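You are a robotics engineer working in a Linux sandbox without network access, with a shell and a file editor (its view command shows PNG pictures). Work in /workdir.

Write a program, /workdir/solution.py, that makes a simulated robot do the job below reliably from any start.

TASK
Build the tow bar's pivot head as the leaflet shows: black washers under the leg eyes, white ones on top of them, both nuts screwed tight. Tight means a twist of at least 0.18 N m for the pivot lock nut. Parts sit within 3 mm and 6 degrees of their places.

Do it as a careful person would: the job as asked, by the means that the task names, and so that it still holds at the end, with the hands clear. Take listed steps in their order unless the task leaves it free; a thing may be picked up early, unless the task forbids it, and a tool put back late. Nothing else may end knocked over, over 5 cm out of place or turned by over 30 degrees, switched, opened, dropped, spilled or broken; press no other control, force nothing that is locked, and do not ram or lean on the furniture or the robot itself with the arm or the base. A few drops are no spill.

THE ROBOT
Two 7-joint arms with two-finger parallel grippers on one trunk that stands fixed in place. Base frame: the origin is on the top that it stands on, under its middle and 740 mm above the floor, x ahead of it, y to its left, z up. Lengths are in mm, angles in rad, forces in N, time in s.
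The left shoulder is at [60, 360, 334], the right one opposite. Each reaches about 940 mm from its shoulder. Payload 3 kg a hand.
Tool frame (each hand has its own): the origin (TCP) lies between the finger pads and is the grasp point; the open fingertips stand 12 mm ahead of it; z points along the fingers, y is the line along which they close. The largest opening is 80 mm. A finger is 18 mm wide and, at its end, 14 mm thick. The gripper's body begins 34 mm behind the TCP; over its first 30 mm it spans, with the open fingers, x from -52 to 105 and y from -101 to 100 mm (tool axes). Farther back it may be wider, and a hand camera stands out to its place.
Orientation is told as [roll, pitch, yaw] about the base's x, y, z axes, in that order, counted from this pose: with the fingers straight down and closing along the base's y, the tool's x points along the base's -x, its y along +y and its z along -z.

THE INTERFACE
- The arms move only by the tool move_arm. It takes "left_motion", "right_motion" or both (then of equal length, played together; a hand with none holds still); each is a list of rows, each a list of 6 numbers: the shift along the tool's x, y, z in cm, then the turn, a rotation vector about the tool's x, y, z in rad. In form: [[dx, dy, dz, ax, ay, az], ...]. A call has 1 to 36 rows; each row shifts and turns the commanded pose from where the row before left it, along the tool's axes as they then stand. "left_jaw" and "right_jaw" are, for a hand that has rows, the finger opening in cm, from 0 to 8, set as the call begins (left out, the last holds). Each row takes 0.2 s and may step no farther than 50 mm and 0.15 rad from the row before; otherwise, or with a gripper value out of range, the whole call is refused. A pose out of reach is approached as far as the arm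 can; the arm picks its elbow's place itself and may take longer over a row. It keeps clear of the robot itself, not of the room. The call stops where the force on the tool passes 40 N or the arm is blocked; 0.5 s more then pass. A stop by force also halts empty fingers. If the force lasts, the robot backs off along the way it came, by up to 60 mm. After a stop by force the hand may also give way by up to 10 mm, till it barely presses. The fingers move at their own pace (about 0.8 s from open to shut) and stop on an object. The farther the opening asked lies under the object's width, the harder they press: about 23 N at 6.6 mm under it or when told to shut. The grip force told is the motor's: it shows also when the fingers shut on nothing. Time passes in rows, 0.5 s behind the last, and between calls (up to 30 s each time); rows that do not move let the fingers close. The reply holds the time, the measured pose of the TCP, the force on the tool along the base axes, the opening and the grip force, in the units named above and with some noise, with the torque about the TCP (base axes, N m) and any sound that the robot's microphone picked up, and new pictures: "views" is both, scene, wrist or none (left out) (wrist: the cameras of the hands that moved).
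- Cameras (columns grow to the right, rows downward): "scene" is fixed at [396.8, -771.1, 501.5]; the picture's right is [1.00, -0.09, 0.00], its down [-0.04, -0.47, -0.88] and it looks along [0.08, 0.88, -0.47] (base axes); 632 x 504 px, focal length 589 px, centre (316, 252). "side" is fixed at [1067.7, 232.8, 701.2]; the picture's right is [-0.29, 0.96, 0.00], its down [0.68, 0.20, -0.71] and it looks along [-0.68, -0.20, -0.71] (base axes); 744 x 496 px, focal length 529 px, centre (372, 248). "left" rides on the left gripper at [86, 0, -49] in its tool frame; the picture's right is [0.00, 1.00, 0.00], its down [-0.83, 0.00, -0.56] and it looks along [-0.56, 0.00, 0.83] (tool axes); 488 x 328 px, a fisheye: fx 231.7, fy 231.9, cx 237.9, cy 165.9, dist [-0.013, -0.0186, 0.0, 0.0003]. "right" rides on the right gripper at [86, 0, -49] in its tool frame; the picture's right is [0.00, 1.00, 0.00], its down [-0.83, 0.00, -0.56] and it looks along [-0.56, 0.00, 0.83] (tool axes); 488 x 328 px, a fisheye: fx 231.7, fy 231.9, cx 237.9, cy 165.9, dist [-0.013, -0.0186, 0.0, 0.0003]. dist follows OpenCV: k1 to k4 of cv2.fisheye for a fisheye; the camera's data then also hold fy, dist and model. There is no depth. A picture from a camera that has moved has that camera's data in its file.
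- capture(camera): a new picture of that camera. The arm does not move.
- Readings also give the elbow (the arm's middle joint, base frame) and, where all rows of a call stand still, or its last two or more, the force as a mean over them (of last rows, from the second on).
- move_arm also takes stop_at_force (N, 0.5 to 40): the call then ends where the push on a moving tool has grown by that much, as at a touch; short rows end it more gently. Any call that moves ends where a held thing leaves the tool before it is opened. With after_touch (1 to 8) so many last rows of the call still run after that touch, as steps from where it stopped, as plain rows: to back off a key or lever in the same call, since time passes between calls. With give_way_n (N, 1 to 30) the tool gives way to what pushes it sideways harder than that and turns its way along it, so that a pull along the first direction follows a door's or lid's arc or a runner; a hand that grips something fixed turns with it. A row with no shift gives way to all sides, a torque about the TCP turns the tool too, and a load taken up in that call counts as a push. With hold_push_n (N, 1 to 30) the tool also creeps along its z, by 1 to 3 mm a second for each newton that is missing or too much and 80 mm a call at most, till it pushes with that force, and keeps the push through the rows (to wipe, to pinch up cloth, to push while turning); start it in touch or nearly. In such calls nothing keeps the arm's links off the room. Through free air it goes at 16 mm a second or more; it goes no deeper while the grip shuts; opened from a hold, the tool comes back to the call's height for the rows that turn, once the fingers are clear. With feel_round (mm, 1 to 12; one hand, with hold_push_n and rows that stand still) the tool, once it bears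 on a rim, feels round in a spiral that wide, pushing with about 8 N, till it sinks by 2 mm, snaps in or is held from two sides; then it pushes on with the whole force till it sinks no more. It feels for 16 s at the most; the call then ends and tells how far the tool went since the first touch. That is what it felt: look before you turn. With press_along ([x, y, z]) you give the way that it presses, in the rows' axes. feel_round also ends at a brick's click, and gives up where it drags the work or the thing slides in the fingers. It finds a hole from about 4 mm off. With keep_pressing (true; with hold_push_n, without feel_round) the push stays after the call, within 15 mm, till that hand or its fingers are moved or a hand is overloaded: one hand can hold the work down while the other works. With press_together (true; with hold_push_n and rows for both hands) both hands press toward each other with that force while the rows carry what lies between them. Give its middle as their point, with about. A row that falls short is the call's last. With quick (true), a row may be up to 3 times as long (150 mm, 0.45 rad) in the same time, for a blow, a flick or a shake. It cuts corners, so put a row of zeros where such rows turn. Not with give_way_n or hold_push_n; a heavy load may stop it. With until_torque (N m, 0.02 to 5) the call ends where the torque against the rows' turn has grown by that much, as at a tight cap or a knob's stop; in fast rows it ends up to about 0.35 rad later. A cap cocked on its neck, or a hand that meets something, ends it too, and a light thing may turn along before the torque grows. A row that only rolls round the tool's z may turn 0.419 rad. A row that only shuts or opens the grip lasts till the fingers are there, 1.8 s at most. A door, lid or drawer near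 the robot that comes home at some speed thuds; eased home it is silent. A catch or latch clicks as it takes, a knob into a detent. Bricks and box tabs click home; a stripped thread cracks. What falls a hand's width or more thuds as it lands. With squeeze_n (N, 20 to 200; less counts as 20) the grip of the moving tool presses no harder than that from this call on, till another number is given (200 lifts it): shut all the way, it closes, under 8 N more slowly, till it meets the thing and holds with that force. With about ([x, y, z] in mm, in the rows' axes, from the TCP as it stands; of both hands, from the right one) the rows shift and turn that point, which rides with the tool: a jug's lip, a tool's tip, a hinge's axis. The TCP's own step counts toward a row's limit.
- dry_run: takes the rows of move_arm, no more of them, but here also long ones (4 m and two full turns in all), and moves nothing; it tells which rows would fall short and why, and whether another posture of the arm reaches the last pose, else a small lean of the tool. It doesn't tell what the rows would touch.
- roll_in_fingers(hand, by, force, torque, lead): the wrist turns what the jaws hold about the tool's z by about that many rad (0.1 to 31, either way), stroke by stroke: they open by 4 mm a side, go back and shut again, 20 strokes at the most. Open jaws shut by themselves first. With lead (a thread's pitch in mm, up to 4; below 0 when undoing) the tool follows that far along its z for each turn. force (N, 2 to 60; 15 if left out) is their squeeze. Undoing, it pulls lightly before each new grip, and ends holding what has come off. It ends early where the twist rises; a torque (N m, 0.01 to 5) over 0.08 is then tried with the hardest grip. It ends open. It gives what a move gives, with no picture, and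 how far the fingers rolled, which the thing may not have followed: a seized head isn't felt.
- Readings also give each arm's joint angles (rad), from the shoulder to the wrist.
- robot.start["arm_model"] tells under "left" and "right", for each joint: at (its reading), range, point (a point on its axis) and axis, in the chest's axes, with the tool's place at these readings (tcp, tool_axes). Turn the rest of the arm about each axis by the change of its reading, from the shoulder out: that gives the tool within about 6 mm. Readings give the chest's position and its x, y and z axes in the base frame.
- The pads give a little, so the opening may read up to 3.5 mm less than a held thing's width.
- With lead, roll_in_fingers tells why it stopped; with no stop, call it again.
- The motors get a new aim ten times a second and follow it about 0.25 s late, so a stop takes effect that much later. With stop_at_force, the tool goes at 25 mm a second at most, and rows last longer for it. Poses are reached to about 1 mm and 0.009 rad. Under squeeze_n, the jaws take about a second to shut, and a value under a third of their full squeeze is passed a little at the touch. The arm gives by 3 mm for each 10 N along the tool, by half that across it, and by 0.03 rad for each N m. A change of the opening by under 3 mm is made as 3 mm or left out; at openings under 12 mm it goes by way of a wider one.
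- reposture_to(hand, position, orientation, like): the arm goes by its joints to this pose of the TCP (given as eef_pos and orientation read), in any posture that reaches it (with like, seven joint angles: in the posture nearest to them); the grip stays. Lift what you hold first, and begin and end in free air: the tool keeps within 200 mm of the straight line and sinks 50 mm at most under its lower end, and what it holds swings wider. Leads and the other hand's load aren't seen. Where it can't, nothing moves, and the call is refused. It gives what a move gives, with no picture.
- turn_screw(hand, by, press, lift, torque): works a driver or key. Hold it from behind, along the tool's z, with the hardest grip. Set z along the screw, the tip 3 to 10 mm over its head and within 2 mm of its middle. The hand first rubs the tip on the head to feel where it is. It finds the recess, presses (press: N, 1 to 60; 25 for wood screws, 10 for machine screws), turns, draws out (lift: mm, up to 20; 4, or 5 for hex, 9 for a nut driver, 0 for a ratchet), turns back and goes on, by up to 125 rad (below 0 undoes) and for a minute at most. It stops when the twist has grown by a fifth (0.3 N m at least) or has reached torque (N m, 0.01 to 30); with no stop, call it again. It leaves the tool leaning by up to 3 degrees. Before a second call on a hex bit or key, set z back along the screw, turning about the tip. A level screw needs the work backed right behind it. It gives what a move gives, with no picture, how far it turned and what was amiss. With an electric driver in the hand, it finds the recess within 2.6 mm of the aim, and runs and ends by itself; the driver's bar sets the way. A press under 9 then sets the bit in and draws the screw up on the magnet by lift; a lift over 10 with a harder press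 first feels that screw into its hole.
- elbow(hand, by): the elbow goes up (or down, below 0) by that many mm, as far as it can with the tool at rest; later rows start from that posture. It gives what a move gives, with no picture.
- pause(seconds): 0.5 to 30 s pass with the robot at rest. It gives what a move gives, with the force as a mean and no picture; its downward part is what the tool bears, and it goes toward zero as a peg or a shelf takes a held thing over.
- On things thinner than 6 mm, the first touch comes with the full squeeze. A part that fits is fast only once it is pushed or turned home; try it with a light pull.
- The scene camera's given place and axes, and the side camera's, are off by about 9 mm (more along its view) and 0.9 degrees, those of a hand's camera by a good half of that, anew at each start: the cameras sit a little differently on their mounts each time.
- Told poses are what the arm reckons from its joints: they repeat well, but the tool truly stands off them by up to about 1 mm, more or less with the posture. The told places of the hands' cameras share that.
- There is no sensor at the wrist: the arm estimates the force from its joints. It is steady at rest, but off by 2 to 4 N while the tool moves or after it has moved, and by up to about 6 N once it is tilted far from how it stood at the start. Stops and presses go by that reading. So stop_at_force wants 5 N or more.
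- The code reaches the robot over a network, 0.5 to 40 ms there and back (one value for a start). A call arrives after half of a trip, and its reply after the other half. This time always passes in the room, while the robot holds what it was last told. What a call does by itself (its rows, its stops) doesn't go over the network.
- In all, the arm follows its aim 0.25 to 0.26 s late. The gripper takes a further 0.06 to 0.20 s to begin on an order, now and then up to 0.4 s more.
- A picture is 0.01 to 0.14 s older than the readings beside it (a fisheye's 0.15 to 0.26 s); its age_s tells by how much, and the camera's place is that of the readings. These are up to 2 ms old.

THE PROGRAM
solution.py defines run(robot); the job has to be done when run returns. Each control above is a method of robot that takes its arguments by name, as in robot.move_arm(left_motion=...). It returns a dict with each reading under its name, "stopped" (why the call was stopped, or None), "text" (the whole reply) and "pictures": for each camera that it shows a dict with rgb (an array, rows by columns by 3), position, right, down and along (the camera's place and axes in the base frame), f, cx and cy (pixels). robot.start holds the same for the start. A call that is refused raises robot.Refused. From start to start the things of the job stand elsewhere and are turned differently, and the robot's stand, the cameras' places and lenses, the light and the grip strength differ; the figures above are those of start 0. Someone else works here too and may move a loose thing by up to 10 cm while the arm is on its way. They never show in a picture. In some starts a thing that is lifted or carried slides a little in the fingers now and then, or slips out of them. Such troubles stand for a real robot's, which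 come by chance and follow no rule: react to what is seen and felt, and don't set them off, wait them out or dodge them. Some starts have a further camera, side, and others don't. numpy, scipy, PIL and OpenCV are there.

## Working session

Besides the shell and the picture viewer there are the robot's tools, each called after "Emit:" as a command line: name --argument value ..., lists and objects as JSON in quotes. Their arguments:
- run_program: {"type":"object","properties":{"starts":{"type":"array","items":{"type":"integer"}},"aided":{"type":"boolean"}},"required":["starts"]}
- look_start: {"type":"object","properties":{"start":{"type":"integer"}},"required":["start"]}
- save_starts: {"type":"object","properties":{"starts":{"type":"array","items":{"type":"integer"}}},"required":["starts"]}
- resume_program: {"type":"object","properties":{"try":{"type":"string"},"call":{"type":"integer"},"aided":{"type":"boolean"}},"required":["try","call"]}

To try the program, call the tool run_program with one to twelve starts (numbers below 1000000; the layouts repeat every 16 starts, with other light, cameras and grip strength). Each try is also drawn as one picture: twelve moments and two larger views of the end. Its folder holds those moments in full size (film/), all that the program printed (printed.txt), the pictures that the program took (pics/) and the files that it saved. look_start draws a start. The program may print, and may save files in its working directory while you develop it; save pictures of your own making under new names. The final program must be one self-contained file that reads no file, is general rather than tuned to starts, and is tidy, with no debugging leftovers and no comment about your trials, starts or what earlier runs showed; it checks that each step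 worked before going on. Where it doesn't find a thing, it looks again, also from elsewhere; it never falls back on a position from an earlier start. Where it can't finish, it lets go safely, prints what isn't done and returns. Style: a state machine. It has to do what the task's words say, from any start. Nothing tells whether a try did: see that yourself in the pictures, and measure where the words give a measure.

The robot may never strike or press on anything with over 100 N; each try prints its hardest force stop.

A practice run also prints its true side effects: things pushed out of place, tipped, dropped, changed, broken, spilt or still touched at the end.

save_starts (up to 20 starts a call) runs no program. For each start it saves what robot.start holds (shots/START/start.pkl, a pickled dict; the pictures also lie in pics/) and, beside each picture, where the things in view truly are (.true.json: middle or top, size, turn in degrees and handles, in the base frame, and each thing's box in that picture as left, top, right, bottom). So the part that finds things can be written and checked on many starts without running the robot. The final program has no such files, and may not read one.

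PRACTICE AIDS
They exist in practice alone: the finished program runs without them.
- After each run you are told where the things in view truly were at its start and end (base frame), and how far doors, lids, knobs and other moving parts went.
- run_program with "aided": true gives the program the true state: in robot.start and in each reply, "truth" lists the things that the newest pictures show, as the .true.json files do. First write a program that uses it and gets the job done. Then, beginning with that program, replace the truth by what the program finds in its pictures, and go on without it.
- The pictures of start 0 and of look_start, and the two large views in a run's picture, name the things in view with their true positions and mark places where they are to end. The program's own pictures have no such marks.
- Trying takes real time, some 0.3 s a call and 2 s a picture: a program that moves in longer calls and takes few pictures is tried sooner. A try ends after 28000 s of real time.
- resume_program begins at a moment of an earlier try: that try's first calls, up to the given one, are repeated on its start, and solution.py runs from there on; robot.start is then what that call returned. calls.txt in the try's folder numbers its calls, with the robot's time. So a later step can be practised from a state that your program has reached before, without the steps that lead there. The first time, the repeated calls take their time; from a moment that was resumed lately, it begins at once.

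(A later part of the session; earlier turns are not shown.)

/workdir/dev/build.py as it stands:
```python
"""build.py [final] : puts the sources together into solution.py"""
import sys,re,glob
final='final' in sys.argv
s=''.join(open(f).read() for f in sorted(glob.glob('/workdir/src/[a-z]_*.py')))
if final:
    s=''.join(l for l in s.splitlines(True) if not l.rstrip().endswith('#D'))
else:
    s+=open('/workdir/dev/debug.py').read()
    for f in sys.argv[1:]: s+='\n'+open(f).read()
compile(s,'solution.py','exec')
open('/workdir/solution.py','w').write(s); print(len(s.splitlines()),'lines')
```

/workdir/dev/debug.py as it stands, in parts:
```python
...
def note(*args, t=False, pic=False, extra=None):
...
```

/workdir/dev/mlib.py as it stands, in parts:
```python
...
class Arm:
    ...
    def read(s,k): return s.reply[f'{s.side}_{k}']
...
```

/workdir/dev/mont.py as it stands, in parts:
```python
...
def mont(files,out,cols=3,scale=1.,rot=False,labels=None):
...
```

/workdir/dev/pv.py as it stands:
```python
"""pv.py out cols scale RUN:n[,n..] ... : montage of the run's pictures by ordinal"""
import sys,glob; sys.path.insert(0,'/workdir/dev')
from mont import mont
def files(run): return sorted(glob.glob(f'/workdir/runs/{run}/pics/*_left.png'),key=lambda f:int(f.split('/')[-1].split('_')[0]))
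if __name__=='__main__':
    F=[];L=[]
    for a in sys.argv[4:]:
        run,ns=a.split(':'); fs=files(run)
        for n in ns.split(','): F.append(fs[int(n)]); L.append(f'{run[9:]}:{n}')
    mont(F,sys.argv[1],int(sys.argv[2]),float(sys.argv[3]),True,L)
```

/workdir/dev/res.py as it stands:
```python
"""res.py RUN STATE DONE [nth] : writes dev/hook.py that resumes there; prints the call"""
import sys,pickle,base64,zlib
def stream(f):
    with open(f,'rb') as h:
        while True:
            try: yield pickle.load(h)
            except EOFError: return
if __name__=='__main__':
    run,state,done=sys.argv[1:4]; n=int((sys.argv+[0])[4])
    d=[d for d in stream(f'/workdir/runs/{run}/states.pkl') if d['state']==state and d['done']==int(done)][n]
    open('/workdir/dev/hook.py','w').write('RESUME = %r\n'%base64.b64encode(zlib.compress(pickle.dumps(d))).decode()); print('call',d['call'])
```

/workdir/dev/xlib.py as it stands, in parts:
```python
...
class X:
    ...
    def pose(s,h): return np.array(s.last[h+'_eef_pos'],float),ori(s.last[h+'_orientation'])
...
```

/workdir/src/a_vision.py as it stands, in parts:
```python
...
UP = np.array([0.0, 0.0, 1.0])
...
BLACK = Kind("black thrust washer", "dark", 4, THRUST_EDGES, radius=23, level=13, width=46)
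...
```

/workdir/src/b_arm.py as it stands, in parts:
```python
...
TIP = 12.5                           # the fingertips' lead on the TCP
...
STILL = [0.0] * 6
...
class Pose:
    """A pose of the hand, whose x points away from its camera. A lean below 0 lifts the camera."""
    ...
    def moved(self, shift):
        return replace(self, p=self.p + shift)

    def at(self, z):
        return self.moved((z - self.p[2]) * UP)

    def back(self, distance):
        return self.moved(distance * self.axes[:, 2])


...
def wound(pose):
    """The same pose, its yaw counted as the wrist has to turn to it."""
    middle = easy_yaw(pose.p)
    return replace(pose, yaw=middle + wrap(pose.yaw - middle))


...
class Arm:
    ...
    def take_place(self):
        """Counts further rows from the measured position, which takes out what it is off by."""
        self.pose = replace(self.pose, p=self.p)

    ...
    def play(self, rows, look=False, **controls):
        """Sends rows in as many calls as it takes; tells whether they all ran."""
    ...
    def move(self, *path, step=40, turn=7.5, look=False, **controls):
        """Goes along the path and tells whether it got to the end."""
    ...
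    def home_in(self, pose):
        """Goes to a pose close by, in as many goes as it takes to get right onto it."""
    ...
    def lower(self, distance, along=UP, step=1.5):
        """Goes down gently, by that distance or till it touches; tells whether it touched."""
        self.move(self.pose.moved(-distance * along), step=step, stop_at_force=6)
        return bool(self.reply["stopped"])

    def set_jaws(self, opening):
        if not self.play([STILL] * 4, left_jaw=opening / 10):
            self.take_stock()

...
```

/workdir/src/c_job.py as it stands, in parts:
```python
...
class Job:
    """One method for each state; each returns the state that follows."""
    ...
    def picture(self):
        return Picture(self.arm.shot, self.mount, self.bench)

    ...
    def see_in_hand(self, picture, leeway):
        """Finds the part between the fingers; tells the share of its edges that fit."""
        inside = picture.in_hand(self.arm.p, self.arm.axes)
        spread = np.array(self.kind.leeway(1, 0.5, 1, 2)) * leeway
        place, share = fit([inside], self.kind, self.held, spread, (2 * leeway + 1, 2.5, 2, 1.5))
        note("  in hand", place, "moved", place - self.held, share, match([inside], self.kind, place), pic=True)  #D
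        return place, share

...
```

```bash
cd /workdir; cat dev/mont.py; python3 dev/pv.py tmp/m.png 3 1.3 019_start30:35,36,39,40,87,88; python3 -c "
from PIL import Image; print(Image.open('/workdir/tmp/m.png').size)"
```

```text
import cv2,sys,numpy as np
def mont(files,out,cols=3,scale=1.,rot=False,labels=None):
    ims=[]
    for k,f in enumerate(files):
        im=cv2.imread(f) if isinstance(f,str) else f
        if rot: im=im[::-1,::-1]
        im=cv2.resize(im,None,fx=scale,fy=scale,interpolation=cv2.INTER_CUBIC if scale>1 else cv2.INTER_AREA)
        lab=labels[k] if labels else (f.split('/')[-1][:-4] if isinstance(f,str) else str(k))
        cv2.putText(im,lab,(2,12),0,.45,(0,0,0),3);cv2.putText(im,lab,(2,12),0,.45,(0,255,255),1)
        ims.append(im)
    H=max(i.shape[0] for i in ims);W=max(i.shape[1] for i in ims)
    o=np.zeros((H*((len(ims)+cols-1)//cols),W*cols,3),np.uint8)
    for k,i in enumerate(ims): o[k//cols*H:k//cols*H+i.shape[0],k%cols*W:k%cols*W+i.shape[1]]=i
    cv2.imwrite(out,o)
if __name__=='__main__':
    mont(sys.argv[5:],sys.argv[1],int(sys.argv[2]),float(sys.argv[3]),int(sys.argv[4]))
(1902, 852)
```

View /workdir/tmp/m.png

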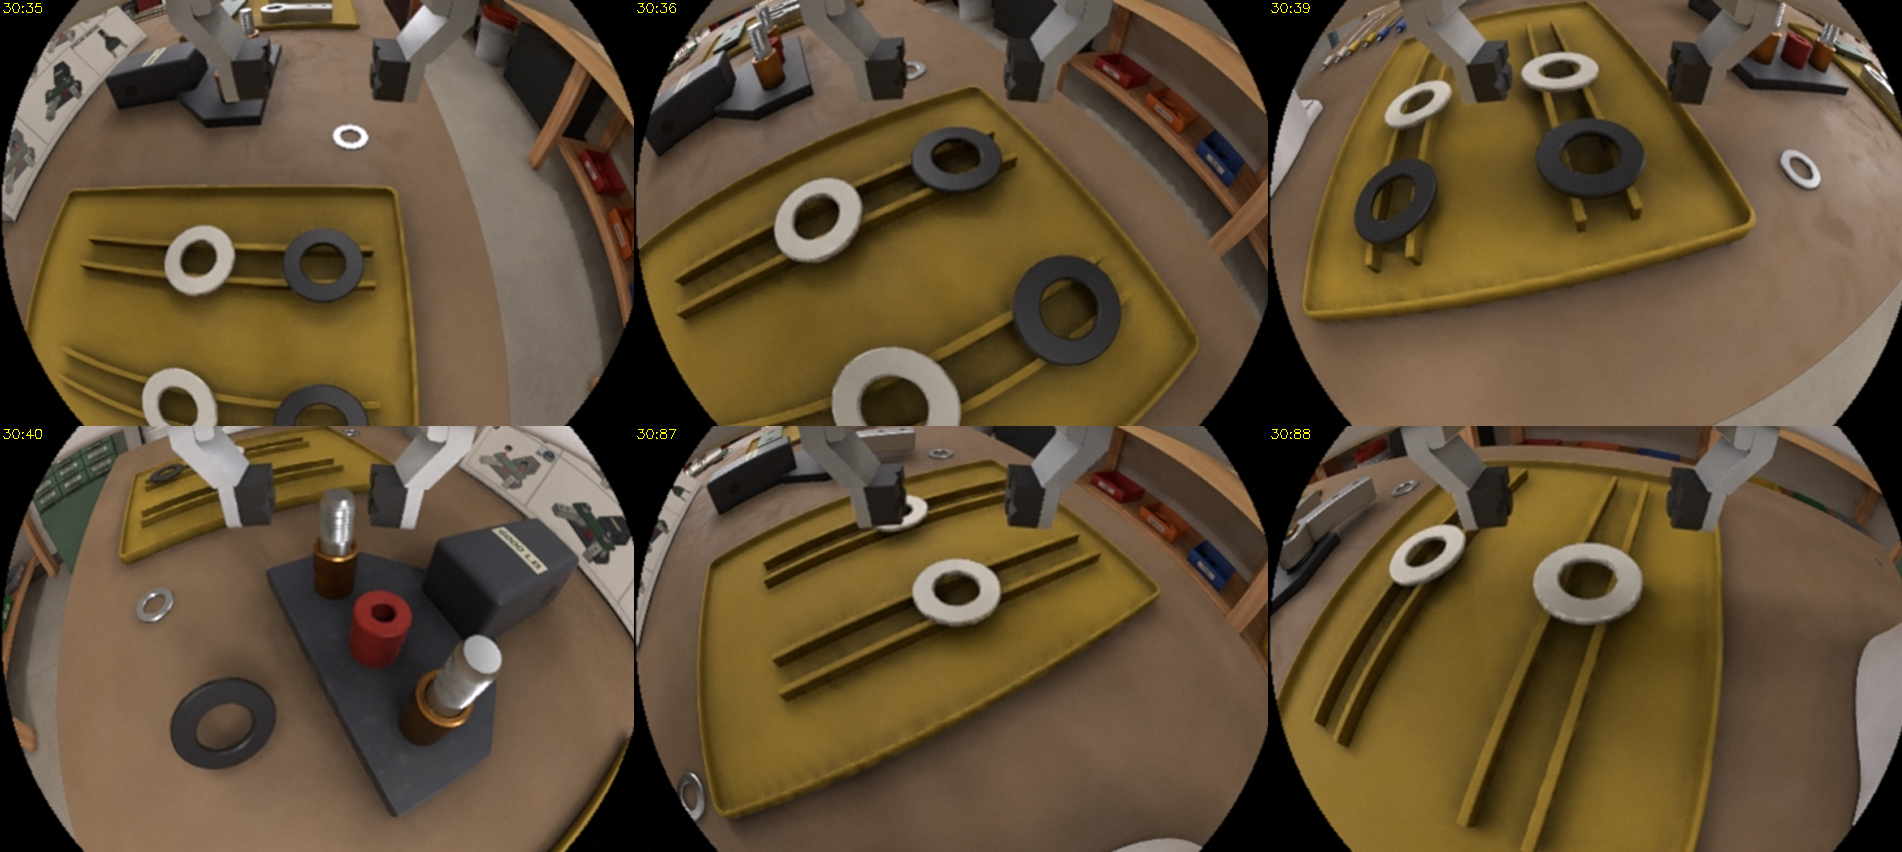

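```bash
cd /workdir; python3 dev/res.py 019_start30 INSPECT 3 0; cat > dev/e7.py <<'EOF'
BLACK.tips = TIPS = 0.0
_ins = Job.insert
def insert(self):
    for k in range(4):
        a = self.arm.pose
        ok = self.arm.move(a.moved(np.array([-60, -120, 0.])), a, step=25, look=True)
        note("shuttle", ok, self.arm.width); self.see_in_hand(self.picture(), 1)
        if not ok: break
    return None
Job.insert = insert
Job.recover = lambda self: note("LOST", self.arm.p)
EOF
python3 dev/build.py dev/hook.py dev/e7.py
```

```text
call 115
1340 lines
```

Emit:
resume_program --try "019_start30" --call 115

```text
start 30: the program ran to its end; ended at 206 s after 21 calls; force stops 0; side effects: none; picture: runs/020_start30/film.png
truly, at the start (base frame, mm): tow bar yoke middle [396.0, 43.0, 37.0], turned 45.0 degrees; pivot bushing middle [134.0, -148.0, 20.0], turned 45.0 degrees; black thrust washer middle [290.0, -283.0, 15.0], turned 45.0 degrees; leg eye middle [614.0, 110.0, 16.0], turned 45.0 degrees; white thrust washer middle [237.0, -230.0, 15.0], turned 45.0 degrees; pivot bolt washer middle [71.0, -120.0, 2.0], turned -63.0 degrees; pivot bushing middle [219.0, -64.0, 20.0], turned 45.0 degrees; black thrust washer middle [354.0, -219.0, 15.0], turned 45.0 degrees; leg eye middle [668.0, 164.0, 16.0], turned 45.0 degrees; white thrust washer middle [301.0, -166.0, 15.0], turned 45.0 degrees; pivot bolt washer middle [453.0, -149.0, 2.0], turned -83.0 degrees; leg bumper middle [177.0, -106.0, 18.0], turned 45.0 degrees; yoke top plate middle [569.0, 251.0, 17.0], turned 45.0 degrees; pivot lock nut middle [749.0, 176.0, 12.0], turned 45.0 degrees; pivot lock nut middle [696.0, 229.0, 12.0], turned 45.0 degrees; pivot leg tray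 middle [629.0, 191.0, 7.0], turned 45.0 degrees
truly, at the end (base frame, mm): tow bar yoke middle [396.0, 43.0, 37.0], turned 45.0 degrees; pivot bushing middle [410.0, -37.0, 28.0], turned -135.0 degrees; black thrust washer middle [290.0, -283.0, 15.0], turned 45.0 degrees; leg eye middle [614.0, 110.0, 16.0], turned 45.0 degrees; white thrust washer middle [237.0, -230.0, 15.0], turned 45.0 degrees; pivot bolt washer middle [71.0, -120.0, 2.0], turned -63.0 degrees; pivot bushing middle [475.0, 28.0, 28.0], turned -75.0 degrees; black thrust washer middle [443.0, -109.0, 8.0], turned 42.0 degrees; leg eye middle [668.0, 164.0, 16.0], turned 45.0 degrees; white thrust washer middle [301.0, -166.0, 15.0], turned 45.0 degrees; pivot bolt washer middle [453.0, -149.0, 2.0], turned -83.0 degrees; leg bumper middle [443.0, -4.0, 26.0], turned 96.0 degrees; yoke top plate middle [569.0, 251.0, 17.0], turned 45.0 degrees; pivot lock nut middle [749.0, 176.0, 12.0], turned 45.0 degrees; pivot lock nut middle [696.0, 229.0, 12.0], turned 45.0 degrees; pivot washer tray middle [255.0, -184.0, 7.0], turned 45.0 degrees
```

```bash
cd /workdir; cat runs/020_start30/log.txt | cut -c1-160 | tail -8; sed -i 's/TIPS = 0.0/TIPS = -5.0/' dev/e7.py; python3 dev/build.py dev/hook.py dev/e7.py
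```

```text
GRASP 3 t=190 #9
  above [353.0 -220.2 25.5] -240.00 0 moved [-0.5 0.6 0.0 0.0 0.0 0.0] 0.59 pic5
  down [-0.6 0.0 0.1] None [1.0 1.3 3.6]
  gripped 43.50 32.80 [-0.3 -0.5 -12.6 -120.2 0.0 0.0]
CARRY 3 t=202 #19
  !! 21 move_arm stopped in row 15 (left hand): the held thing left the tool; the commanded pose is now the measured one
RECOVER 3 t=206 #21
LOST [445.9 -30.7 96.1]
1340 lines
```

Emit:
resume_program --try "019_start30" --call 115

```text
start 30: the program ran to its end; ended at 208 s after 20 calls; force stops 0; side effects: none; picture: runs/021_start30/film.png
truly, at the start (base frame, mm): tow bar yoke middle [396.0, 43.0, 37.0], turned 45.0 degrees; pivot bushing middle [134.0, -148.0, 20.0], turned 45.0 degrees; black thrust washer middle [290.0, -283.0, 15.0], turned 45.0 degrees; leg eye middle [614.0, 110.0, 16.0], turned 45.0 degrees; white thrust washer middle [237.0, -230.0, 15.0], turned 45.0 degrees; pivot bolt washer middle [71.0, -120.0, 2.0], turned -63.0 degrees; pivot bushing middle [219.0, -64.0, 20.0], turned 45.0 degrees; black thrust washer middle [354.0, -219.0, 15.0], turned 45.0 degrees; leg eye middle [668.0, 164.0, 16.0], turned 45.0 degrees; white thrust washer middle [301.0, -166.0, 15.0], turned 45.0 degrees; pivot bolt washer middle [453.0, -149.0, 2.0], turned -83.0 degrees; leg bumper middle [177.0, -106.0, 18.0], turned 45.0 degrees; yoke top plate middle [569.0, 251.0, 17.0], turned 45.0 degrees; pivot lock nut middle [749.0, 176.0, 12.0], turned 45.0 degrees; pivot lock nut middle [696.0, 229.0, 12.0], turned 45.0 degrees; pivot leg tray middle [629.0, 191.0, 7.0], turned 45.0 degrees
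truly, at the end (base frame, mm): tow bar yoke middle [396.0, 43.0, 37.0], turned 45.0 degrees; pivot bushing middle [410.0, -37.0, 28.0], turned -135.0 degrees; black thrust washer middle [290.0, -283.0, 15.0], turned 45.0 degrees; leg eye middle [614.0, 110.0, 16.0], turned 45.0 degrees; white thrust washer middle [237.0, -230.0, 15.0], turned 45.0 degrees; pivot bolt washer middle [71.0, -120.0, 2.0], turned -63.0 degrees; pivot bushing middle [475.0, 28.0, 28.0], turned -75.0 degrees; black thrust washer middle [509.0, -37.0, 2.0], turned -65.0 degrees; leg eye middle [668.0, 164.0, 16.0], turned 45.0 degrees; white thrust washer middle [301.0, -166.0, 15.0], turned 45.0 degrees; pivot bolt washer middle [453.0, -149.0, 2.0], turned -83.0 degrees; leg bumper middle [443.0, -4.0, 26.0], turned 96.0 degrees; yoke top plate middle [569.0, 251.0, 17.0], turned 45.0 degrees; pivot lock nut middle [749.0, 176.0, 12.0], turned 45.0 degrees; pivot lock nut middle [696.0, 229.0, 12.0], turned 45.0 degrees; pivot leg tray middle [629.0, 191.0, 7.0], turned 45.0 degrees
```

```bash
cd /workdir; cat runs/021_start30/log.txt | cut -c1-160 | tail -18
```

```text
  flat [354.4 -219.9 12.4 0.0 0.0 0.0] 0.56 0.82 pic2
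  leaning [353.8 -220.1 13.6 0.0 -1.3 2.7] 0.65 0.82
INSPECT 3 t=179 #4
  flat [353.3 -220.9 14.3 0.0 0.0 0.0] 0.80 0.84 pic4
GRASP 3 t=190 #9
  above [353.0 -220.1 20.5] -240.00 0 moved [-0.3 0.3 0.0 0.0 0.0 0.0] 0.55 pic5
  down [-0.4 0.2 -0.1] None [0.8 1.4 3.3]
  gripped 43.30 32.40 [-0.4 -0.2 -7.4 -120.2 0.2 0.0]
CARRY 3 t=200 #17
  in hand [0.3 0.3 -7.0 0.0 0.1 0.1] moved [0.7 0.3 0.4 0.0 0.1 0.1] 0.31 0.20 pic6
  in hand [-1.2 0.1 -5.1 0.0 5.4 4.4] moved [-0.8 0.1 2.3 0.0 5.4 4.4] 0.62 0.34 pic6
  yoke [-0.3 -0.5 -0.2] 0.89
INSERT 3 t=205 #19
  key heard thud
  !! 20 move_arm stopped in row 12 (left hand): the held thing left the tool; the commanded pose is now the measured one
  !! 20 heard: thud
shuttle False 0.00
  in hand [-1.1 -0.1 -5.1 0.0 5.5 4.5] moved [0.1 -0.2 0.0 0.0 0.1 0.0] 0.20 -0.01 pic7
```

```bash
cd /workdir; ls runs/021_start30/pics | head -20; python3 - <<'EOF'
import sys,glob,cv2; sys.path.insert(0,'/workdir/dev')
from mont import mont
f=sorted(glob.glob('/workdir/runs/021_start30/pics/*_left.png'))
g=sorted(glob.glob('/workdir/runs/019_start30/pics/*_left.png'),key=lambda f:int(f.split('/')[-1].split('_')[0]))
print(f[-3:])
ims=[cv2.imread(x)[130:328,110:370] for x in (f[-2],g[46],g[89])]
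mont(ims,'/workdir/tmp/m.png',3,2.5,True)
EOF
```

```text
141_left.json
141_left.png
143_left.json
143_left.png
145_left.json
145_left.png
149_left.json
149_left.png
151_left.json
151_left.png
153_left.json
153_left.png
162_left.json
162_left.png
163_left.json
163_left.png
['/workdir/runs/021_start30/pics/153_left.png', '/workdir/runs/021_start30/pics/162_left.png', '/workdir/runs/021_start30/pics/163_left.png']
```

View /workdir/tmp/m.png

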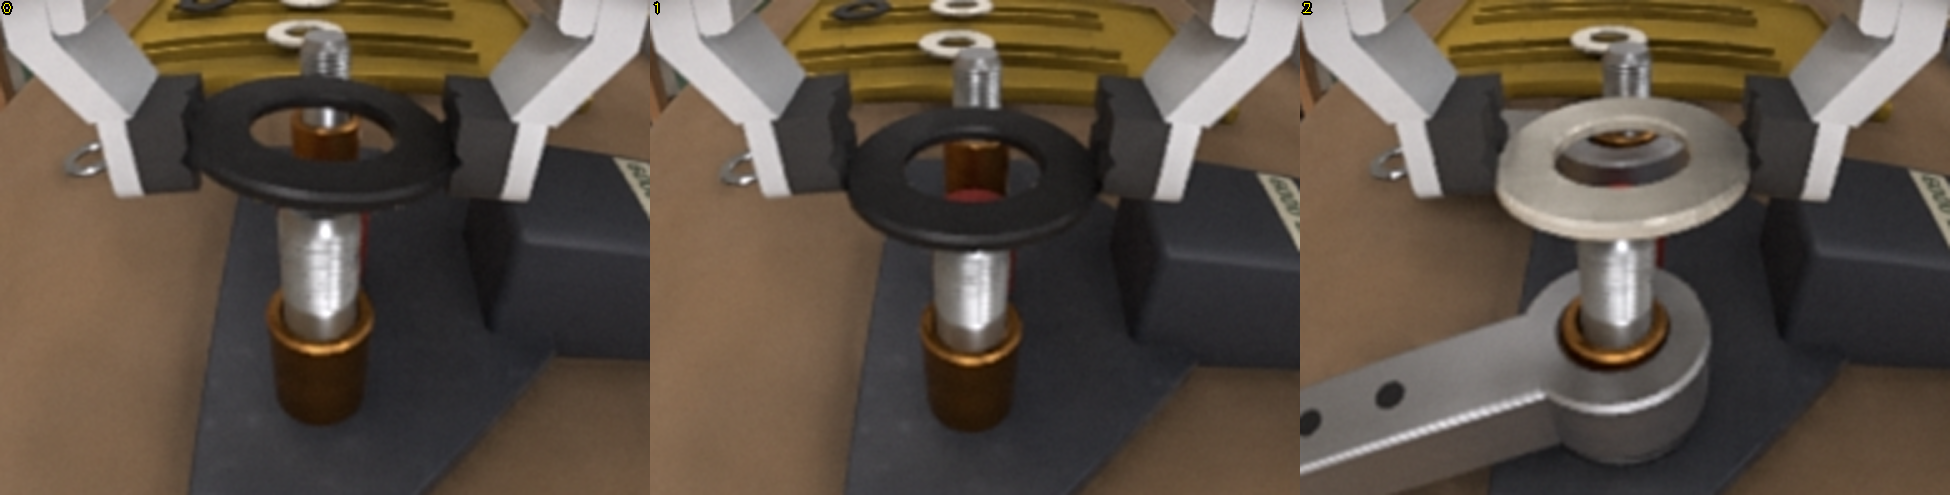

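```bash
cd /workdir; cat > dev/e7.py <<'EOF'
BLACK.tips = TIPS = -5.0
def carry(self):
    a = self.arm.pose.moved(40 * UP); self.arm.move(a)
    def look():
        self.held = self.see_in_hand(self.picture(), 3)[0]; note("   ", self.arm.width, t=True)
    for k in range(6):
        self.arm.play([STILL] * 12, look=True); look()
    for k in range(8):
        ok = self.arm.move(a.moved(np.array([40, 40, 0.])), a, step=25, look=True); look()
        if not ok: break
    return None
Job.carry = carry
Job.recover = lambda self: note("LOST", self.arm.p)
EOF
python3 dev/build.py dev/hook.py dev/e7.py
```

```text
1342 lines
```

Emit:
resume_program --try "019_start30" --call 115

```text
start 30: the program ran to its end; ended at 225 s after 27 calls; force stops 0; side effects: pv low1 is still touched; picture: runs/022_start30/film.png
truly, at the start (base frame, mm): tow bar yoke middle [396.0, 43.0, 37.0], turned 45.0 degrees; pivot bushing middle [134.0, -148.0, 20.0], turned 45.0 degrees; black thrust washer middle [290.0, -283.0, 15.0], turned 45.0 degrees; leg eye middle [614.0, 110.0, 16.0], turned 45.0 degrees; white thrust washer middle [237.0, -230.0, 15.0], turned 45.0 degrees; pivot bolt washer middle [71.0, -120.0, 2.0], turned -63.0 degrees; pivot bushing middle [219.0, -64.0, 20.0], turned 45.0 degrees; black thrust washer middle [354.0, -219.0, 15.0], turned 45.0 degrees; leg eye middle [668.0, 164.0, 16.0], turned 45.0 degrees; white thrust washer middle [301.0, -166.0, 15.0], turned 45.0 degrees; pivot bolt washer middle [453.0, -149.0, 2.0], turned -83.0 degrees; leg bumper middle [177.0, -106.0, 18.0], turned 45.0 degrees; yoke top plate middle [569.0, 251.0, 17.0], turned 45.0 degrees; pivot lock nut middle [749.0, 176.0, 12.0], turned 45.0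 degrees; pivot lock nut middle [696.0, 229.0, 12.0], turned 45.0 degrees; pivot leg tray middle [629.0, 191.0, 7.0], turned 45.0 degrees
truly, at the end (base frame, mm): tow bar yoke middle [396.0, 43.0, 37.0], turned 45.0 degrees; pivot bushing middle [410.0, -37.0, 28.0], turned -135.0 degrees; black thrust washer middle [290.0, -283.0, 15.0], turned 45.0 degrees; leg eye middle [614.0, 110.0, 16.0], turned 45.0 degrees; white thrust washer middle [237.0, -230.0, 15.0], turned 45.0 degrees; pivot bolt washer middle [71.0, -120.0, 2.0], turned -63.0 degrees; pivot bushing middle [475.0, 28.0, 28.0], turned -75.0 degrees; black thrust washer middle [354.0, -219.0, 71.0], turned 57.0 degrees; leg eye middle [668.0, 164.0, 16.0], turned 45.0 degrees; white thrust washer middle [301.0, -166.0, 15.0], turned 45.0 degrees; pivot bolt washer middle [453.0, -149.0, 2.0], turned -83.0 degrees; leg bumper middle [443.0, -4.0, 26.0], turned 96.0 degrees; yoke top plate middle [569.0, 251.0, 17.0], turned 45.0 degrees; pivot lock nut middle [749.0, 176.0, 12.0], turned 45.0 degrees; pivot lock nut middle [696.0, 229.0, 12.0], turned 45.0 degrees; pivot washer tray middle [255.0, -184.0, 7.0], turned 45.0 degrees
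```

```bash
cd /workdir; sed -n '/gripped/,$p' runs/022_start30/log.txt | sed 's/moved \[.*\]//' | cut -c1-130 | paste - - 
```

```text
  gripped 44.80 33.00 [0.2 0.1 -7.9 15.0 0.0 0.1]	CARRY 3 t=190 #12
  in hand [-1.6 -0.8 -6.9 0.0 0.2 -2.1]  0.75 0.58 pic4	    44.80 t=194 #14
  in hand [-1.9 -0.8 -6.7 0.0 0.0 -2.1]  0.69 0.58 pic5	    44.80 t=196 #15
  in hand [-1.9 -0.8 -6.7 0.0 0.1 -2.0]  0.69 0.57 pic6	    44.80 t=199 #16
  in hand [-2.0 -0.8 -6.7 0.0 -0.0 -2.0]  0.70 0.57 pic7	    44.80 t=202 #17
  in hand [-1.9 -0.8 -6.7 0.0 -0.0 -2.1]  0.70 0.56 pic8	    44.80 t=205 #18
  in hand [-1.9 -0.8 -6.7 0.0 0.1 -2.0]  0.73 0.58 pic9	    44.80 t=208 #19
  in hand [-1.9 -0.8 -6.7 0.0 0.1 -2.0]  0.70 0.57 pic10	    44.80 t=210 #20
  in hand [-2.0 -0.7 -6.7 0.0 0.0 -2.0]  0.73 0.57 pic11	    44.80 t=212 #21
  in hand [-1.8 -0.8 -6.7 0.0 0.1 -2.0]  0.70 0.58 pic12	    44.80 t=215 #22
  in hand [-1.9 -0.7 -6.6 0.0 0.1 -2.0]  0.73 0.57 pic13	    44.80 t=217 #23
  in hand [-2.0 -0.7 -6.7 0.0 -0.1 -2.1]  0.72 0.57 pic14	    44.80 t=219 #24
  in hand [-2.3 -0.8 -6.2 0.0 0.9 -1.5]  0.72 0.55 pic15	    43.90 t=221 #25
  in hand [-2.4 -0.7 -6.2 0.0 1.1 -1.3]  0.76 0.56 pic16	    43.90 t=223 #26
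  in hand [-2.3 -0.8 -6.1 0.0 0.9 -1.4]  0.78 0.54 pic17	    43.90 t=225 #27
```

```bash
cd /workdir; cat > dev/e8.py <<'EOF'
SPOTS = [(354,-219.3),(301,-166),(290,-283),(237,-230)]
def trial(self, spot, tips, yaw, squeeze, step, n=12):
    arm = self.arm
    pose = wound(Pose(np.array([*spot, 13 + tips + TIP]), yaw))
    arm.take_place(); arm.move(arm.pose.at(110), pose.at(110), pose.back(25), left_jaw=5.7); arm.home_in(pose.back(20)); arm.lower(20, step=3)
    arm.play([STILL] * 7, left_jaw=0, squeeze_n=squeeze)
    w = [arm.width]; f = arm.reply["left_grip_force"]
    a = pose.at(60); arm.move(a, step=8)
    for k in range(n):
        ok = arm.move(a.moved(np.array([100, 100, 0.])), a, step=step); w.append(arm.width)
        if not ok: break
    note("TRIAL", tips, yaw, squeeze, step, f, w, "" if ok else "LOST")
    if ok: arm.move(pose.back(3), step=8); arm.lower(4)
    arm.set_jaws(57); arm.move(arm.pose.at(80))
def inspect(self):
    for spot, cond in zip(SPOTS, CONDS): trial(self, spot, *cond)
Job.inspect = inspect
CONDS = [(-5, -15, 20, 25), (0, -15, 20, 25), (-5, -30, 20, 25), (-5, -15, 200, 25)]
EOF
python3 dev/build.py dev/hook.py dev/e8.py
```

```text
1347 lines
```

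Emit:
resume_program --try "019_start30" --call 115

```text
start 30: the program ran to its end; ended at 342 s after 73 calls; force stops 1, the hardest at 40 N; side effects: none; picture: runs/023_start30/film.png
truly, at the start (base frame, mm): tow bar yoke middle [396.0, 43.0, 37.0], turned 45.0 degrees; pivot bushing middle [134.0, -148.0, 20.0], turned 45.0 degrees; black thrust washer middle [290.0, -283.0, 15.0], turned 45.0 degrees; leg eye middle [614.0, 110.0, 16.0], turned 45.0 degrees; white thrust washer middle [237.0, -230.0, 15.0], turned 45.0 degrees; pivot bolt washer middle [71.0, -120.0, 2.0], turned -63.0 degrees; pivot bushing middle [219.0, -64.0, 20.0], turned 45.0 degrees; black thrust washer middle [354.0, -219.0, 15.0], turned 45.0 degrees; leg eye middle [668.0, 164.0, 16.0], turned 45.0 degrees; white thrust washer middle [301.0, -166.0, 15.0], turned 45.0 degrees; pivot bolt washer middle [453.0, -149.0, 2.0], turned -83.0 degrees; leg bumper middle [177.0, -106.0, 18.0], turned 45.0 degrees; yoke top plate middle [569.0, 251.0, 17.0], turned 45.0 degrees; pivot lock nut middle [749.0, 176.0, 12.0], turned 45.0 degrees; pivot lock nut middle [696.0, 229.0, 12.0], turned 45.0 degrees; pivot leg tray middle [629.0, 191.0, 7.0], turned 45.0 degrees
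truly, at the end (base frame, mm): tow bar yoke middle [400.0, 49.0, 37.0], turned 49.0 degrees; pivot bushing middle [420.0, -29.0, 28.0], turned -130.0 degrees; black thrust washer middle [290.0, -283.0, 15.0], turned 45.0 degrees; leg eye middle [614.0, 110.0, 16.0], turned 45.0 degrees; white thrust washer middle [275.0, -170.0, 12.0], turned 44.0 degrees; pivot bolt washer middle [71.0, -120.0, 2.0], turned -63.0 degrees; pivot bushing middle [480.0, 40.0, 28.0], turned -72.0 degrees; black thrust washer middle [354.0, -218.0, 15.0], turned 37.0 degrees; leg eye middle [668.0, 164.0, 16.0], turned 45.0 degrees; white thrust washer middle [389.0, -78.0, 2.0], turned 42.0 degrees; pivot bolt washer middle [453.0, -149.0, 2.0], turned -83.0 degrees; leg bumper middle [450.0, 5.0, 26.0], turned 99.0 degrees; yoke top plate middle [569.0, 251.0, 17.0], turned 45.0 degrees; pivot lock nut middle [749.0, 176.0, 12.0], turned 45.0 degrees; pivot lock nut middle [696.0, 229.0, 12.0], turned 45.0 degrees; pivot washer tray middle [255.0, -184.0, 7.0], turned 45.0 degrees
```

```bash
cd /workdir; cat runs/023_start30/log.txt | cut -c1-170 
```

```text
INSPECT 3 t=0 #0
TRIAL -5 -15 20 25 18.00 [45.1 45.1 45.1 45.1 45.1 45.1 45.1 44.5 44.5 44.5 44.5 44.5 44.5] 
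  key stops so far 1, the hardest at 40 N
  !! 30 move_arm stopped in row 7 (left hand): the force on the tool passed its limit at 40 N (the readings are from after the stop); the commanded pose is now the measur
TRIAL 0 -15 20 25 17.70 [45.1 45.1 45.1] LOST
TRIAL -5 -30 20 25 18.70 [43.8 43.8 43.8 43.8 43.8 43.8 43.8 43.8 43.8 43.8 43.8 43.8 43.8] 
  !! 71 move_arm stopped in row 5 (left hand): the held thing left the tool; the commanded pose is now the measured one
TRIAL -5 -15 200 25 33.20 [44.8 44.8 44.8 44.8 44.8 43.5 43.5 43.3 43.3 43.3 0.8] LOST
```

```bash
cd /workdir; python3 - <<'EOF'
s=open('dev/e8.py').read()
s=s.replace("a = pose.at(60); arm.move(a, step=8)","arm.move(pose.at(40), step=8); a = pose.at(115); arm.move(a, step=25)")
s=s.replace("squeeze, step, n=12)","squeeze, step, jaw=0, n=20)").replace("left_jaw=0, squeeze_n","left_jaw=jaw, squeeze_n").replace("arm.move(pose.back(3), step=8)","arm.move(pose.back(3), step=12)")
s=s.replace('note("TRIAL", tips, yaw, squeeze, step, f,','note("TRIAL", tips, yaw, squeeze, step, jaw, f, arm.reply["left_grip_force"],')
s=s[:s.index("CONDS =")]+"CONDS = [(0, -15, 20, 25), (0, -15, 20, 25, 4.4), (0, -30, 20, 25), (0, -30, 20, 25, 4.4)]\n"
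open('dev/e8.py','w').write(s)
EOF
python3 dev/build.py dev/hook.py dev/e8.py
```

```text
1347 lines
```

Emit:
resume_program --try "019_start30" --call 115

```text
start 30: the program ran to its end; ended at 432 s after 105 calls; force stops 0; side effects: none; picture: runs/024_start30/film.png
truly, at the start (base frame, mm): tow bar yoke middle [396.0, 43.0, 37.0], turned 45.0 degrees; pivot bushing middle [134.0, -148.0, 20.0], turned 45.0 degrees; black thrust washer middle [290.0, -283.0, 15.0], turned 45.0 degrees; leg eye middle [614.0, 110.0, 16.0], turned 45.0 degrees; white thrust washer middle [237.0, -230.0, 15.0], turned 45.0 degrees; pivot bolt washer middle [71.0, -120.0, 2.0], turned -63.0 degrees; pivot bushing middle [219.0, -64.0, 20.0], turned 45.0 degrees; black thrust washer middle [354.0, -219.0, 15.0], turned 45.0 degrees; leg eye middle [668.0, 164.0, 16.0], turned 45.0 degrees; white thrust washer middle [301.0, -166.0, 15.0], turned 45.0 degrees; pivot bolt washer middle [453.0, -149.0, 2.0], turned -83.0 degrees; leg bumper middle [177.0, -106.0, 18.0], turned 45.0 degrees; yoke top plate middle [569.0, 251.0, 17.0], turned 45.0 degrees; pivot lock nut middle [749.0, 176.0, 12.0], turned 45.0 degrees; pivot lock nut middle [696.0, 229.0, 12.0], turned 45.0 degrees; pivot leg tray middle [629.0, 191.0, 7.0], turned 45.0 degrees
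truly, at the end (base frame, mm): tow bar yoke middle [396.0, 43.0, 37.0], turned 45.0 degrees; pivot bushing middle [410.0, -37.0, 28.0], turned -135.0 degrees; black thrust washer middle [363.0, -198.0, 16.0], turned -101.0 degrees; leg eye middle [614.0, 110.0, 16.0], turned 45.0 degrees; white thrust washer middle [238.0, -229.0, 15.0], turned 44.0 degrees; pivot bolt washer middle [71.0, -120.0, 2.0], turned -63.0 degrees; pivot bushing middle [475.0, 28.0, 28.0], turned -75.0 degrees; black thrust washer middle [353.0, -218.0, 15.0], turned 41.0 degrees; leg eye middle [668.0, 164.0, 16.0], turned 45.0 degrees; white thrust washer middle [224.0, -186.0, 12.0], turned -5.0 degrees; pivot bolt washer middle [453.0, -149.0, 2.0], turned -83.0 degrees; leg bumper middle [443.0, -4.0, 26.0], turned 96.0 degrees; yoke top plate middle [569.0, 251.0, 17.0], turned 45.0 degrees; pivot lock nut middle [749.0, 176.0, 12.0], turned 45.0 degrees; pivot lock nut middle [696.0, 229.0, 12.0], turned 45.0 degrees; pivot washer tray middle [255.0, -184.0, 7.0], turned 45.0 degrees
```

```bash
cd /workdir; cat runs/024_start30/log.txt | cut -c1-190 
```

```text
INSPECT 3 t=0 #0
TRIAL 0 -15 20 25 0 17.10 19.20 [45.1 45.1 45.1 45.1 45.1 45.1 45.1 45.1 45.1 44.5 44.5 44.5 44.5 44.5 44.5 44.5 44.5 44.5 44.5 44.5 44.5] 
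  !! 39 move_arm stopped in row 4 (left hand): the held thing left the tool; the commanded pose is now the measured one
TRIAL 0 -15 20 25 4.40 17.70 0.10 [45.1 43.6 43.6 43.6 43.6 43.6 43.6 43.6 43.6 43.6 43.6 43.6 43.6 43.6 43.6 43.6 43.6 43.6 43.6 43.6 43.6] 
  key heard thud
  !! 73 move_arm stopped in row 10 (left hand): the held thing left the tool; the commanded pose is now the measured one
  !! 73 heard: thud
TRIAL 0 -30 20 25 0 19.50 0.10 [43.9 43.9 14.6] LOST
TRIAL 0 -30 20 25 4.40 0.00 0.00 [45.3 45.3 45.3 45.3 45.3 45.3 45.3 45.3 45.3 45.3 45.3 45.3 45.3 45.3 45.3 45.3 45.3 45.3 45.3 45.3 45.3] 
```

```bash
cd /workdir; python3 - <<'EOF'
s=open('dev/e8.py').read()
s=s[:s.index("CONDS =")]+"CONDS = [(-5, -15, 20, 25), (-5, -15, 20, 25), (-5, -30, 20, 25), (-5, -30, 20, 25)]\n"
s=s.replace("n=20","n=28").replace(" f, arm.reply[\"left_grip_force\"], w,"," f, [(k, x) for k, x in enumerate(w) if k == 0 or x != w[k-1]],")
open('dev/e8.py','w').write(s)
EOF
python3 dev/build.py dev/hook.py dev/e8.py
```

```text
1347 lines
```

Emit:
resume_program --try "019_start30" --call 115

```text
start 30: the program ran to its end; ended at 570 s after 149 calls; force stops 0; side effects: none; picture: runs/025_start30/film.png
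truly, at the start (base frame, mm): tow bar yoke middle [396.0, 43.0, 37.0], turned 45.0 degrees; pivot bushing middle [134.0, -148.0, 20.0], turned 45.0 degrees; black thrust washer middle [290.0, -283.0, 15.0], turned 45.0 degrees; leg eye middle [614.0, 110.0, 16.0], turned 45.0 degrees; white thrust washer middle [237.0, -230.0, 15.0], turned 45.0 degrees; pivot bolt washer middle [71.0, -120.0, 2.0], turned -63.0 degrees; pivot bushing middle [219.0, -64.0, 20.0], turned 45.0 degrees; black thrust washer middle [354.0, -219.0, 15.0], turned 45.0 degrees; leg eye middle [668.0, 164.0, 16.0], turned 45.0 degrees; white thrust washer middle [301.0, -166.0, 15.0], turned 45.0 degrees; pivot bolt washer middle [453.0, -149.0, 2.0], turned -83.0 degrees; leg bumper middle [177.0, -106.0, 18.0], turned 45.0 degrees; yoke top plate middle [569.0, 251.0, 17.0], turned 45.0 degrees; pivot lock nut middle [749.0, 176.0, 12.0], turned 45.0 degrees; pivot lock nut middle [696.0, 229.0, 12.0], turned 45.0 degrees; pivot leg tray middle [629.0, 191.0, 7.0], turned 45.0 degrees
truly, at the end (base frame, mm): tow bar yoke middle [396.0, 43.0, 37.0], turned 45.0 degrees; pivot bushing middle [410.0, -37.0, 28.0], turned -135.0 degrees; black thrust washer middle [291.0, -283.0, 15.0], turned 45.0 degrees; leg eye middle [614.0, 110.0, 16.0], turned 45.0 degrees; white thrust washer middle [238.0, -228.0, 15.0], turned 45.0 degrees; pivot bolt washer middle [71.0, -120.0, 2.0], turned -63.0 degrees; pivot bushing middle [475.0, 28.0, 28.0], turned -75.0 degrees; black thrust washer middle [354.0, -219.0, 15.0], turned 26.0 degrees; leg eye middle [668.0, 164.0, 16.0], turned 45.0 degrees; white thrust washer middle [311.0, -198.0, 14.0], turned 22.0 degrees; pivot bolt washer middle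 [453.0, -149.0, 2.0], turned -83.0 degrees; leg bumper middle [443.0, -4.0, 26.0], turned 96.0 degrees; yoke top plate middle [569.0, 251.0, 17.0], turned 45.0 degrees; pivot lock nut middle [749.0, 176.0, 12.0], turned 45.0 degrees; pivot lock nut middle [696.0, 229.0, 12.0], turned 45.0 degrees; pivot washer tray middle [255.0, -184.0, 7.0], turned 45.0 degrees
```

```bash
cd /workdir; cat runs/025_start30/log.txt | cut -c1-190 
```

```text
INSPECT 3 t=0 #0
TRIAL -5 -15 20 25 0 18.00 [(0, 45.1), (27, 44.0)] 
  !! 65 move_arm stopped in row 13 (left hand): the held thing left the tool; the commanded pose is now the measured one
TRIAL -5 -15 20 25 0 17.80 [(0, 45.1), (7, 44.7), (8, 43.5), (21, 28.1)] LOST
TRIAL -5 -30 20 25 0 19.40 [(0, 43.8), (4, 43.7)] 
TRIAL -5 -30 20 25 0 19.10 [(0, 43.8), (20, 43.7)] 
```

```bash
cd /workdir; python3 - <<'EOF'
s=open('dev/e8.py').read()
s=s[:s.index("CONDS =")]+"CONDS = [(-2.2, -15, 20, 25), (-2.2, -30, 20, 25), (-2.2, -15, 20, 25), (-2.2, -45, 20, 25)]\n"
open('dev/e8.py','w').write(s)
EOF
python3 dev/build.py dev/hook.py dev/e8.py
```

```text
1347 lines
```

Emit:
resume_program --try "019_start30" --call 115

```text
start 30: the program ran to its end; ended at 537 s after 139 calls; force stops 0; side effects: none; picture: runs/026_start30/film.png
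truly, at the start (base frame, mm): tow bar yoke middle [396.0, 43.0, 37.0], turned 45.0 degrees; pivot bushing middle [134.0, -148.0, 20.0], turned 45.0 degrees; black thrust washer middle [290.0, -283.0, 15.0], turned 45.0 degrees; leg eye middle [614.0, 110.0, 16.0], turned 45.0 degrees; white thrust washer middle [237.0, -230.0, 15.0], turned 45.0 degrees; pivot bolt washer middle [71.0, -120.0, 2.0], turned -63.0 degrees; pivot bushing middle [219.0, -64.0, 20.0], turned 45.0 degrees; black thrust washer middle [354.0, -219.0, 15.0], turned 45.0 degrees; leg eye middle [668.0, 164.0, 16.0], turned 45.0 degrees; white thrust washer middle [301.0, -166.0, 15.0], turned 45.0 degrees; pivot bolt washer middle [453.0, -149.0, 2.0], turned -83.0 degrees; leg bumper middle [177.0, -106.0, 18.0], turned 45.0 degrees; yoke top plate middle [569.0, 251.0, 17.0], turned 45.0 degrees; pivot lock nut middle [749.0, 176.0, 12.0], turned 45.0 degrees; pivot lock nut middle [696.0, 229.0, 12.0], turned 45.0 degrees; pivot leg tray middle [629.0, 191.0, 7.0], turned 45.0 degrees
truly, at the end (base frame, mm): tow bar yoke middle [396.0, 43.0, 37.0], turned 45.0 degrees; pivot bushing middle [410.0, -37.0, 28.0], turned -135.0 degrees; black thrust washer middle [290.0, -283.0, 15.0], turned 33.0 degrees; leg eye middle [614.0, 110.0, 16.0], turned 45.0 degrees; white thrust washer middle [282.0, -176.0, 16.0], turned 42.0 degrees; pivot bolt washer middle [71.0, -120.0, 2.0], turned -63.0 degrees; pivot bushing middle [475.0, 28.0, 28.0], turned -75.0 degrees; black thrust washer middle [354.0, -218.0, 15.0], turned 30.0 degrees; leg eye middle [668.0, 164.0, 16.0], turned 45.0 degrees; white thrust washer middle [302.0, -165.0, 15.0], turned 45.0 degrees; pivot bolt washer middle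 [453.0, -149.0, 2.0], turned -83.0 degrees; leg bumper middle [443.0, -4.0, 26.0], turned 96.0 degrees; yoke top plate middle [569.0, 251.0, 17.0], turned 45.0 degrees; pivot lock nut middle [749.0, 176.0, 12.0], turned 45.0 degrees; pivot lock nut middle [696.0, 229.0, 12.0], turned 45.0 degrees; pivot washer tray middle [255.0, -184.0, 7.0], turned 45.0 degrees
```

```bash
cd /workdir; cat runs/026_start30/log.txt | cut -c1-190 
```

```text
INSPECT 3 t=0 #0
TRIAL -2.20 -15 20 25 0 18.40 [(0, 45.1), (5, 44.8), (6, 43.7), (14, 42.9)] 
TRIAL -2.20 -30 20 25 0 19.80 [(0, 44.0)] 
TRIAL -2.20 -15 20 25 0 17.90 [(0, 45.2), (1, 44.2), (14, 44.1)] 
  key heard thud
  !! 137 move_arm stopped in row 5 (left hand): the held thing left the tool; the commanded pose is now the measured one
  !! 137 heard: thud
TRIAL -2.20 -45 20 25 0 18.90 [(0, 45.2), (6, 44.0), (11, 16.6)] LOST
```

```bash
cd /workdir; cat dev/data.py; ls shots | head -30 | tr '\n' ' '; ls shots/6 shots/6/pics; cat runs/019_start18/pics/$(ls runs/019_start18/pics | grep json | head -8 | tail -1) | cut -c1-600; ls runs/019_start18/pics | sort -n | head -14 | tr '\n' ' '; cat tmp/tab.py | head -20
```

```text
import sys; sys.path.insert(0,'/workdir/dev'); sys.path.insert(0,'/workdir')
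import pickle,glob,json,numpy as np,cv2
from mont import mont
def log(s): return pickle.load(open(glob.glob(f'/workdir/runs/01[34]_start{s}/log.pkl')[0],'rb'))
def truth(s):
    T={}
    for f in glob.glob(f'/workdir/shots/{s}/pics/*.true.json'):
        for t in json.load(open(f))['things']: T[(t['name'],tuple(t['centre']))]=t
    return list(T.values())
def yoke_truth(s):
    y=[t for t in truth(s) if 'bar yoke' in t['name']][0]; a=np.radians(y['yaw'])
    return np.array(y['centre'][:2])-66.5*np.array([-np.sin(a),np.cos(a)]),y['yaw']
def overlay(V,pic,edges,place,size=260,half=None):
    P,T,_,sh=V.set_out(edges,place,pic); uv=pic.project(P); c=(uv.max(0)+uv.min(0))/2; half=half or (uv.max(0)-uv.min(0)).max()*.65; k=size/2/half
    g=(np.arange(size)-size/2+.5)/k; im=V.sample(pic.rgb,np.stack(np.meshgrid(c[0]+g,c[1]+g),-1),cv2.INTER_CUBIC)
    im=np.ascontiguousarray(np.clip(im*110/pic.bench[1],0,255).astype(np.uint8)[...,::-1])
    q,n,ok=pic.edges_near(P,T,1.5); e=np.abs(((uv-q)*n).sum(1))
    for a,o,s,ee in zip(uv,ok,sh,e):
        if s: cv2.circle(im,tuple(int(x) for x in (a-c)*k+size/2),1,(0,255,0) if o and ee<.6 else (0,0,255),-1)
    return im[::-1,::-1].copy()
0 1 10 11 12 13 14 15 2 3 4 5 6 7 8 9 shots/6:
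pics
start.pkl

shots/6/pics:
000_left.json
000_left.png
000_left.true.json
000_right.json
000_right.png
000_right.true.json
000_scene.json
000_scene.png
000_scene.true.json
000_side.json
000_side.png
000_side.true.json
{"position": [225.0, -191.6, 279.5], "right": [0.7038, 0.7104, 0.0026], "down": [0.5875, -0.5841, 0.5601], "along": [0.3994, -0.3926, -0.8284], "f": 231.7, "cx": 237.9, "cy": 165.9, "fy": 231.9, "dist": [-0.013, -0.0186, 0.0, 0.0003], "model": "fisheye", "age_s": 0.171}
000_left.json 000_left.png 000_right.json 000_right.png 000_scene.json 000_scene.png 000_side.json 000_side.png 005_left.json 005_left.png 007_left.json 007_left.png 010_left.json 010_left.png import json,glob,pickle,numpy as np
for i in range(16):
    th={}
    for f in glob.glob(f'shots/{i}/pics/*.true.json'):
        for t in json.load(open(f))['things']:
            th[(t['name'],tuple(t['centre']))]=t
    s=pickle.load(open(f'shots/{i}/start.pkl','rb'))
    print('== ',i,s['left_eef_pos'],s['right_eef_pos'],s['chest position'],[ (c,round(p['f'])) for c,p in s['pictures'].items()], s['pictures']['scene']['position'])
    out={}
    for k in sorted(th):
        t=th[k]; out.setdefault(k[0],[]).append(f"({int(t['centre'][0])},{int(t['centre'][1])},{int(t['centre'][2])}|{int(t['yaw'])}"+(f" T{t['tilt']}" if t['tilt'] else '')+')')
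    print('  '+'; '.join(k.split()[-2][:3]+k.split()[-1][:4]+k[0]+''.join(v) for k,v in out.items()))
```

```bash
cd /workdir; python3 - <<'EOF'
import sys,glob,cv2,json; sys.path.insert(0,'/workdir/dev')
from mont import mont
ims=[];L=[]
for s in (6,12):
    for cam in ('scene','side'):
        f=glob.glob(f'shots/{s}/pics/*_{cam}.png')
        if f: ims.append(cv2.imread(f[0])); L.append(f'{s} {cam}')
mont(ims,'tmp/m.png',2,1.0,False,L); print(L)
EOF
```

```text
['6 scene', '6 side', '12 scene', '12 side']
```

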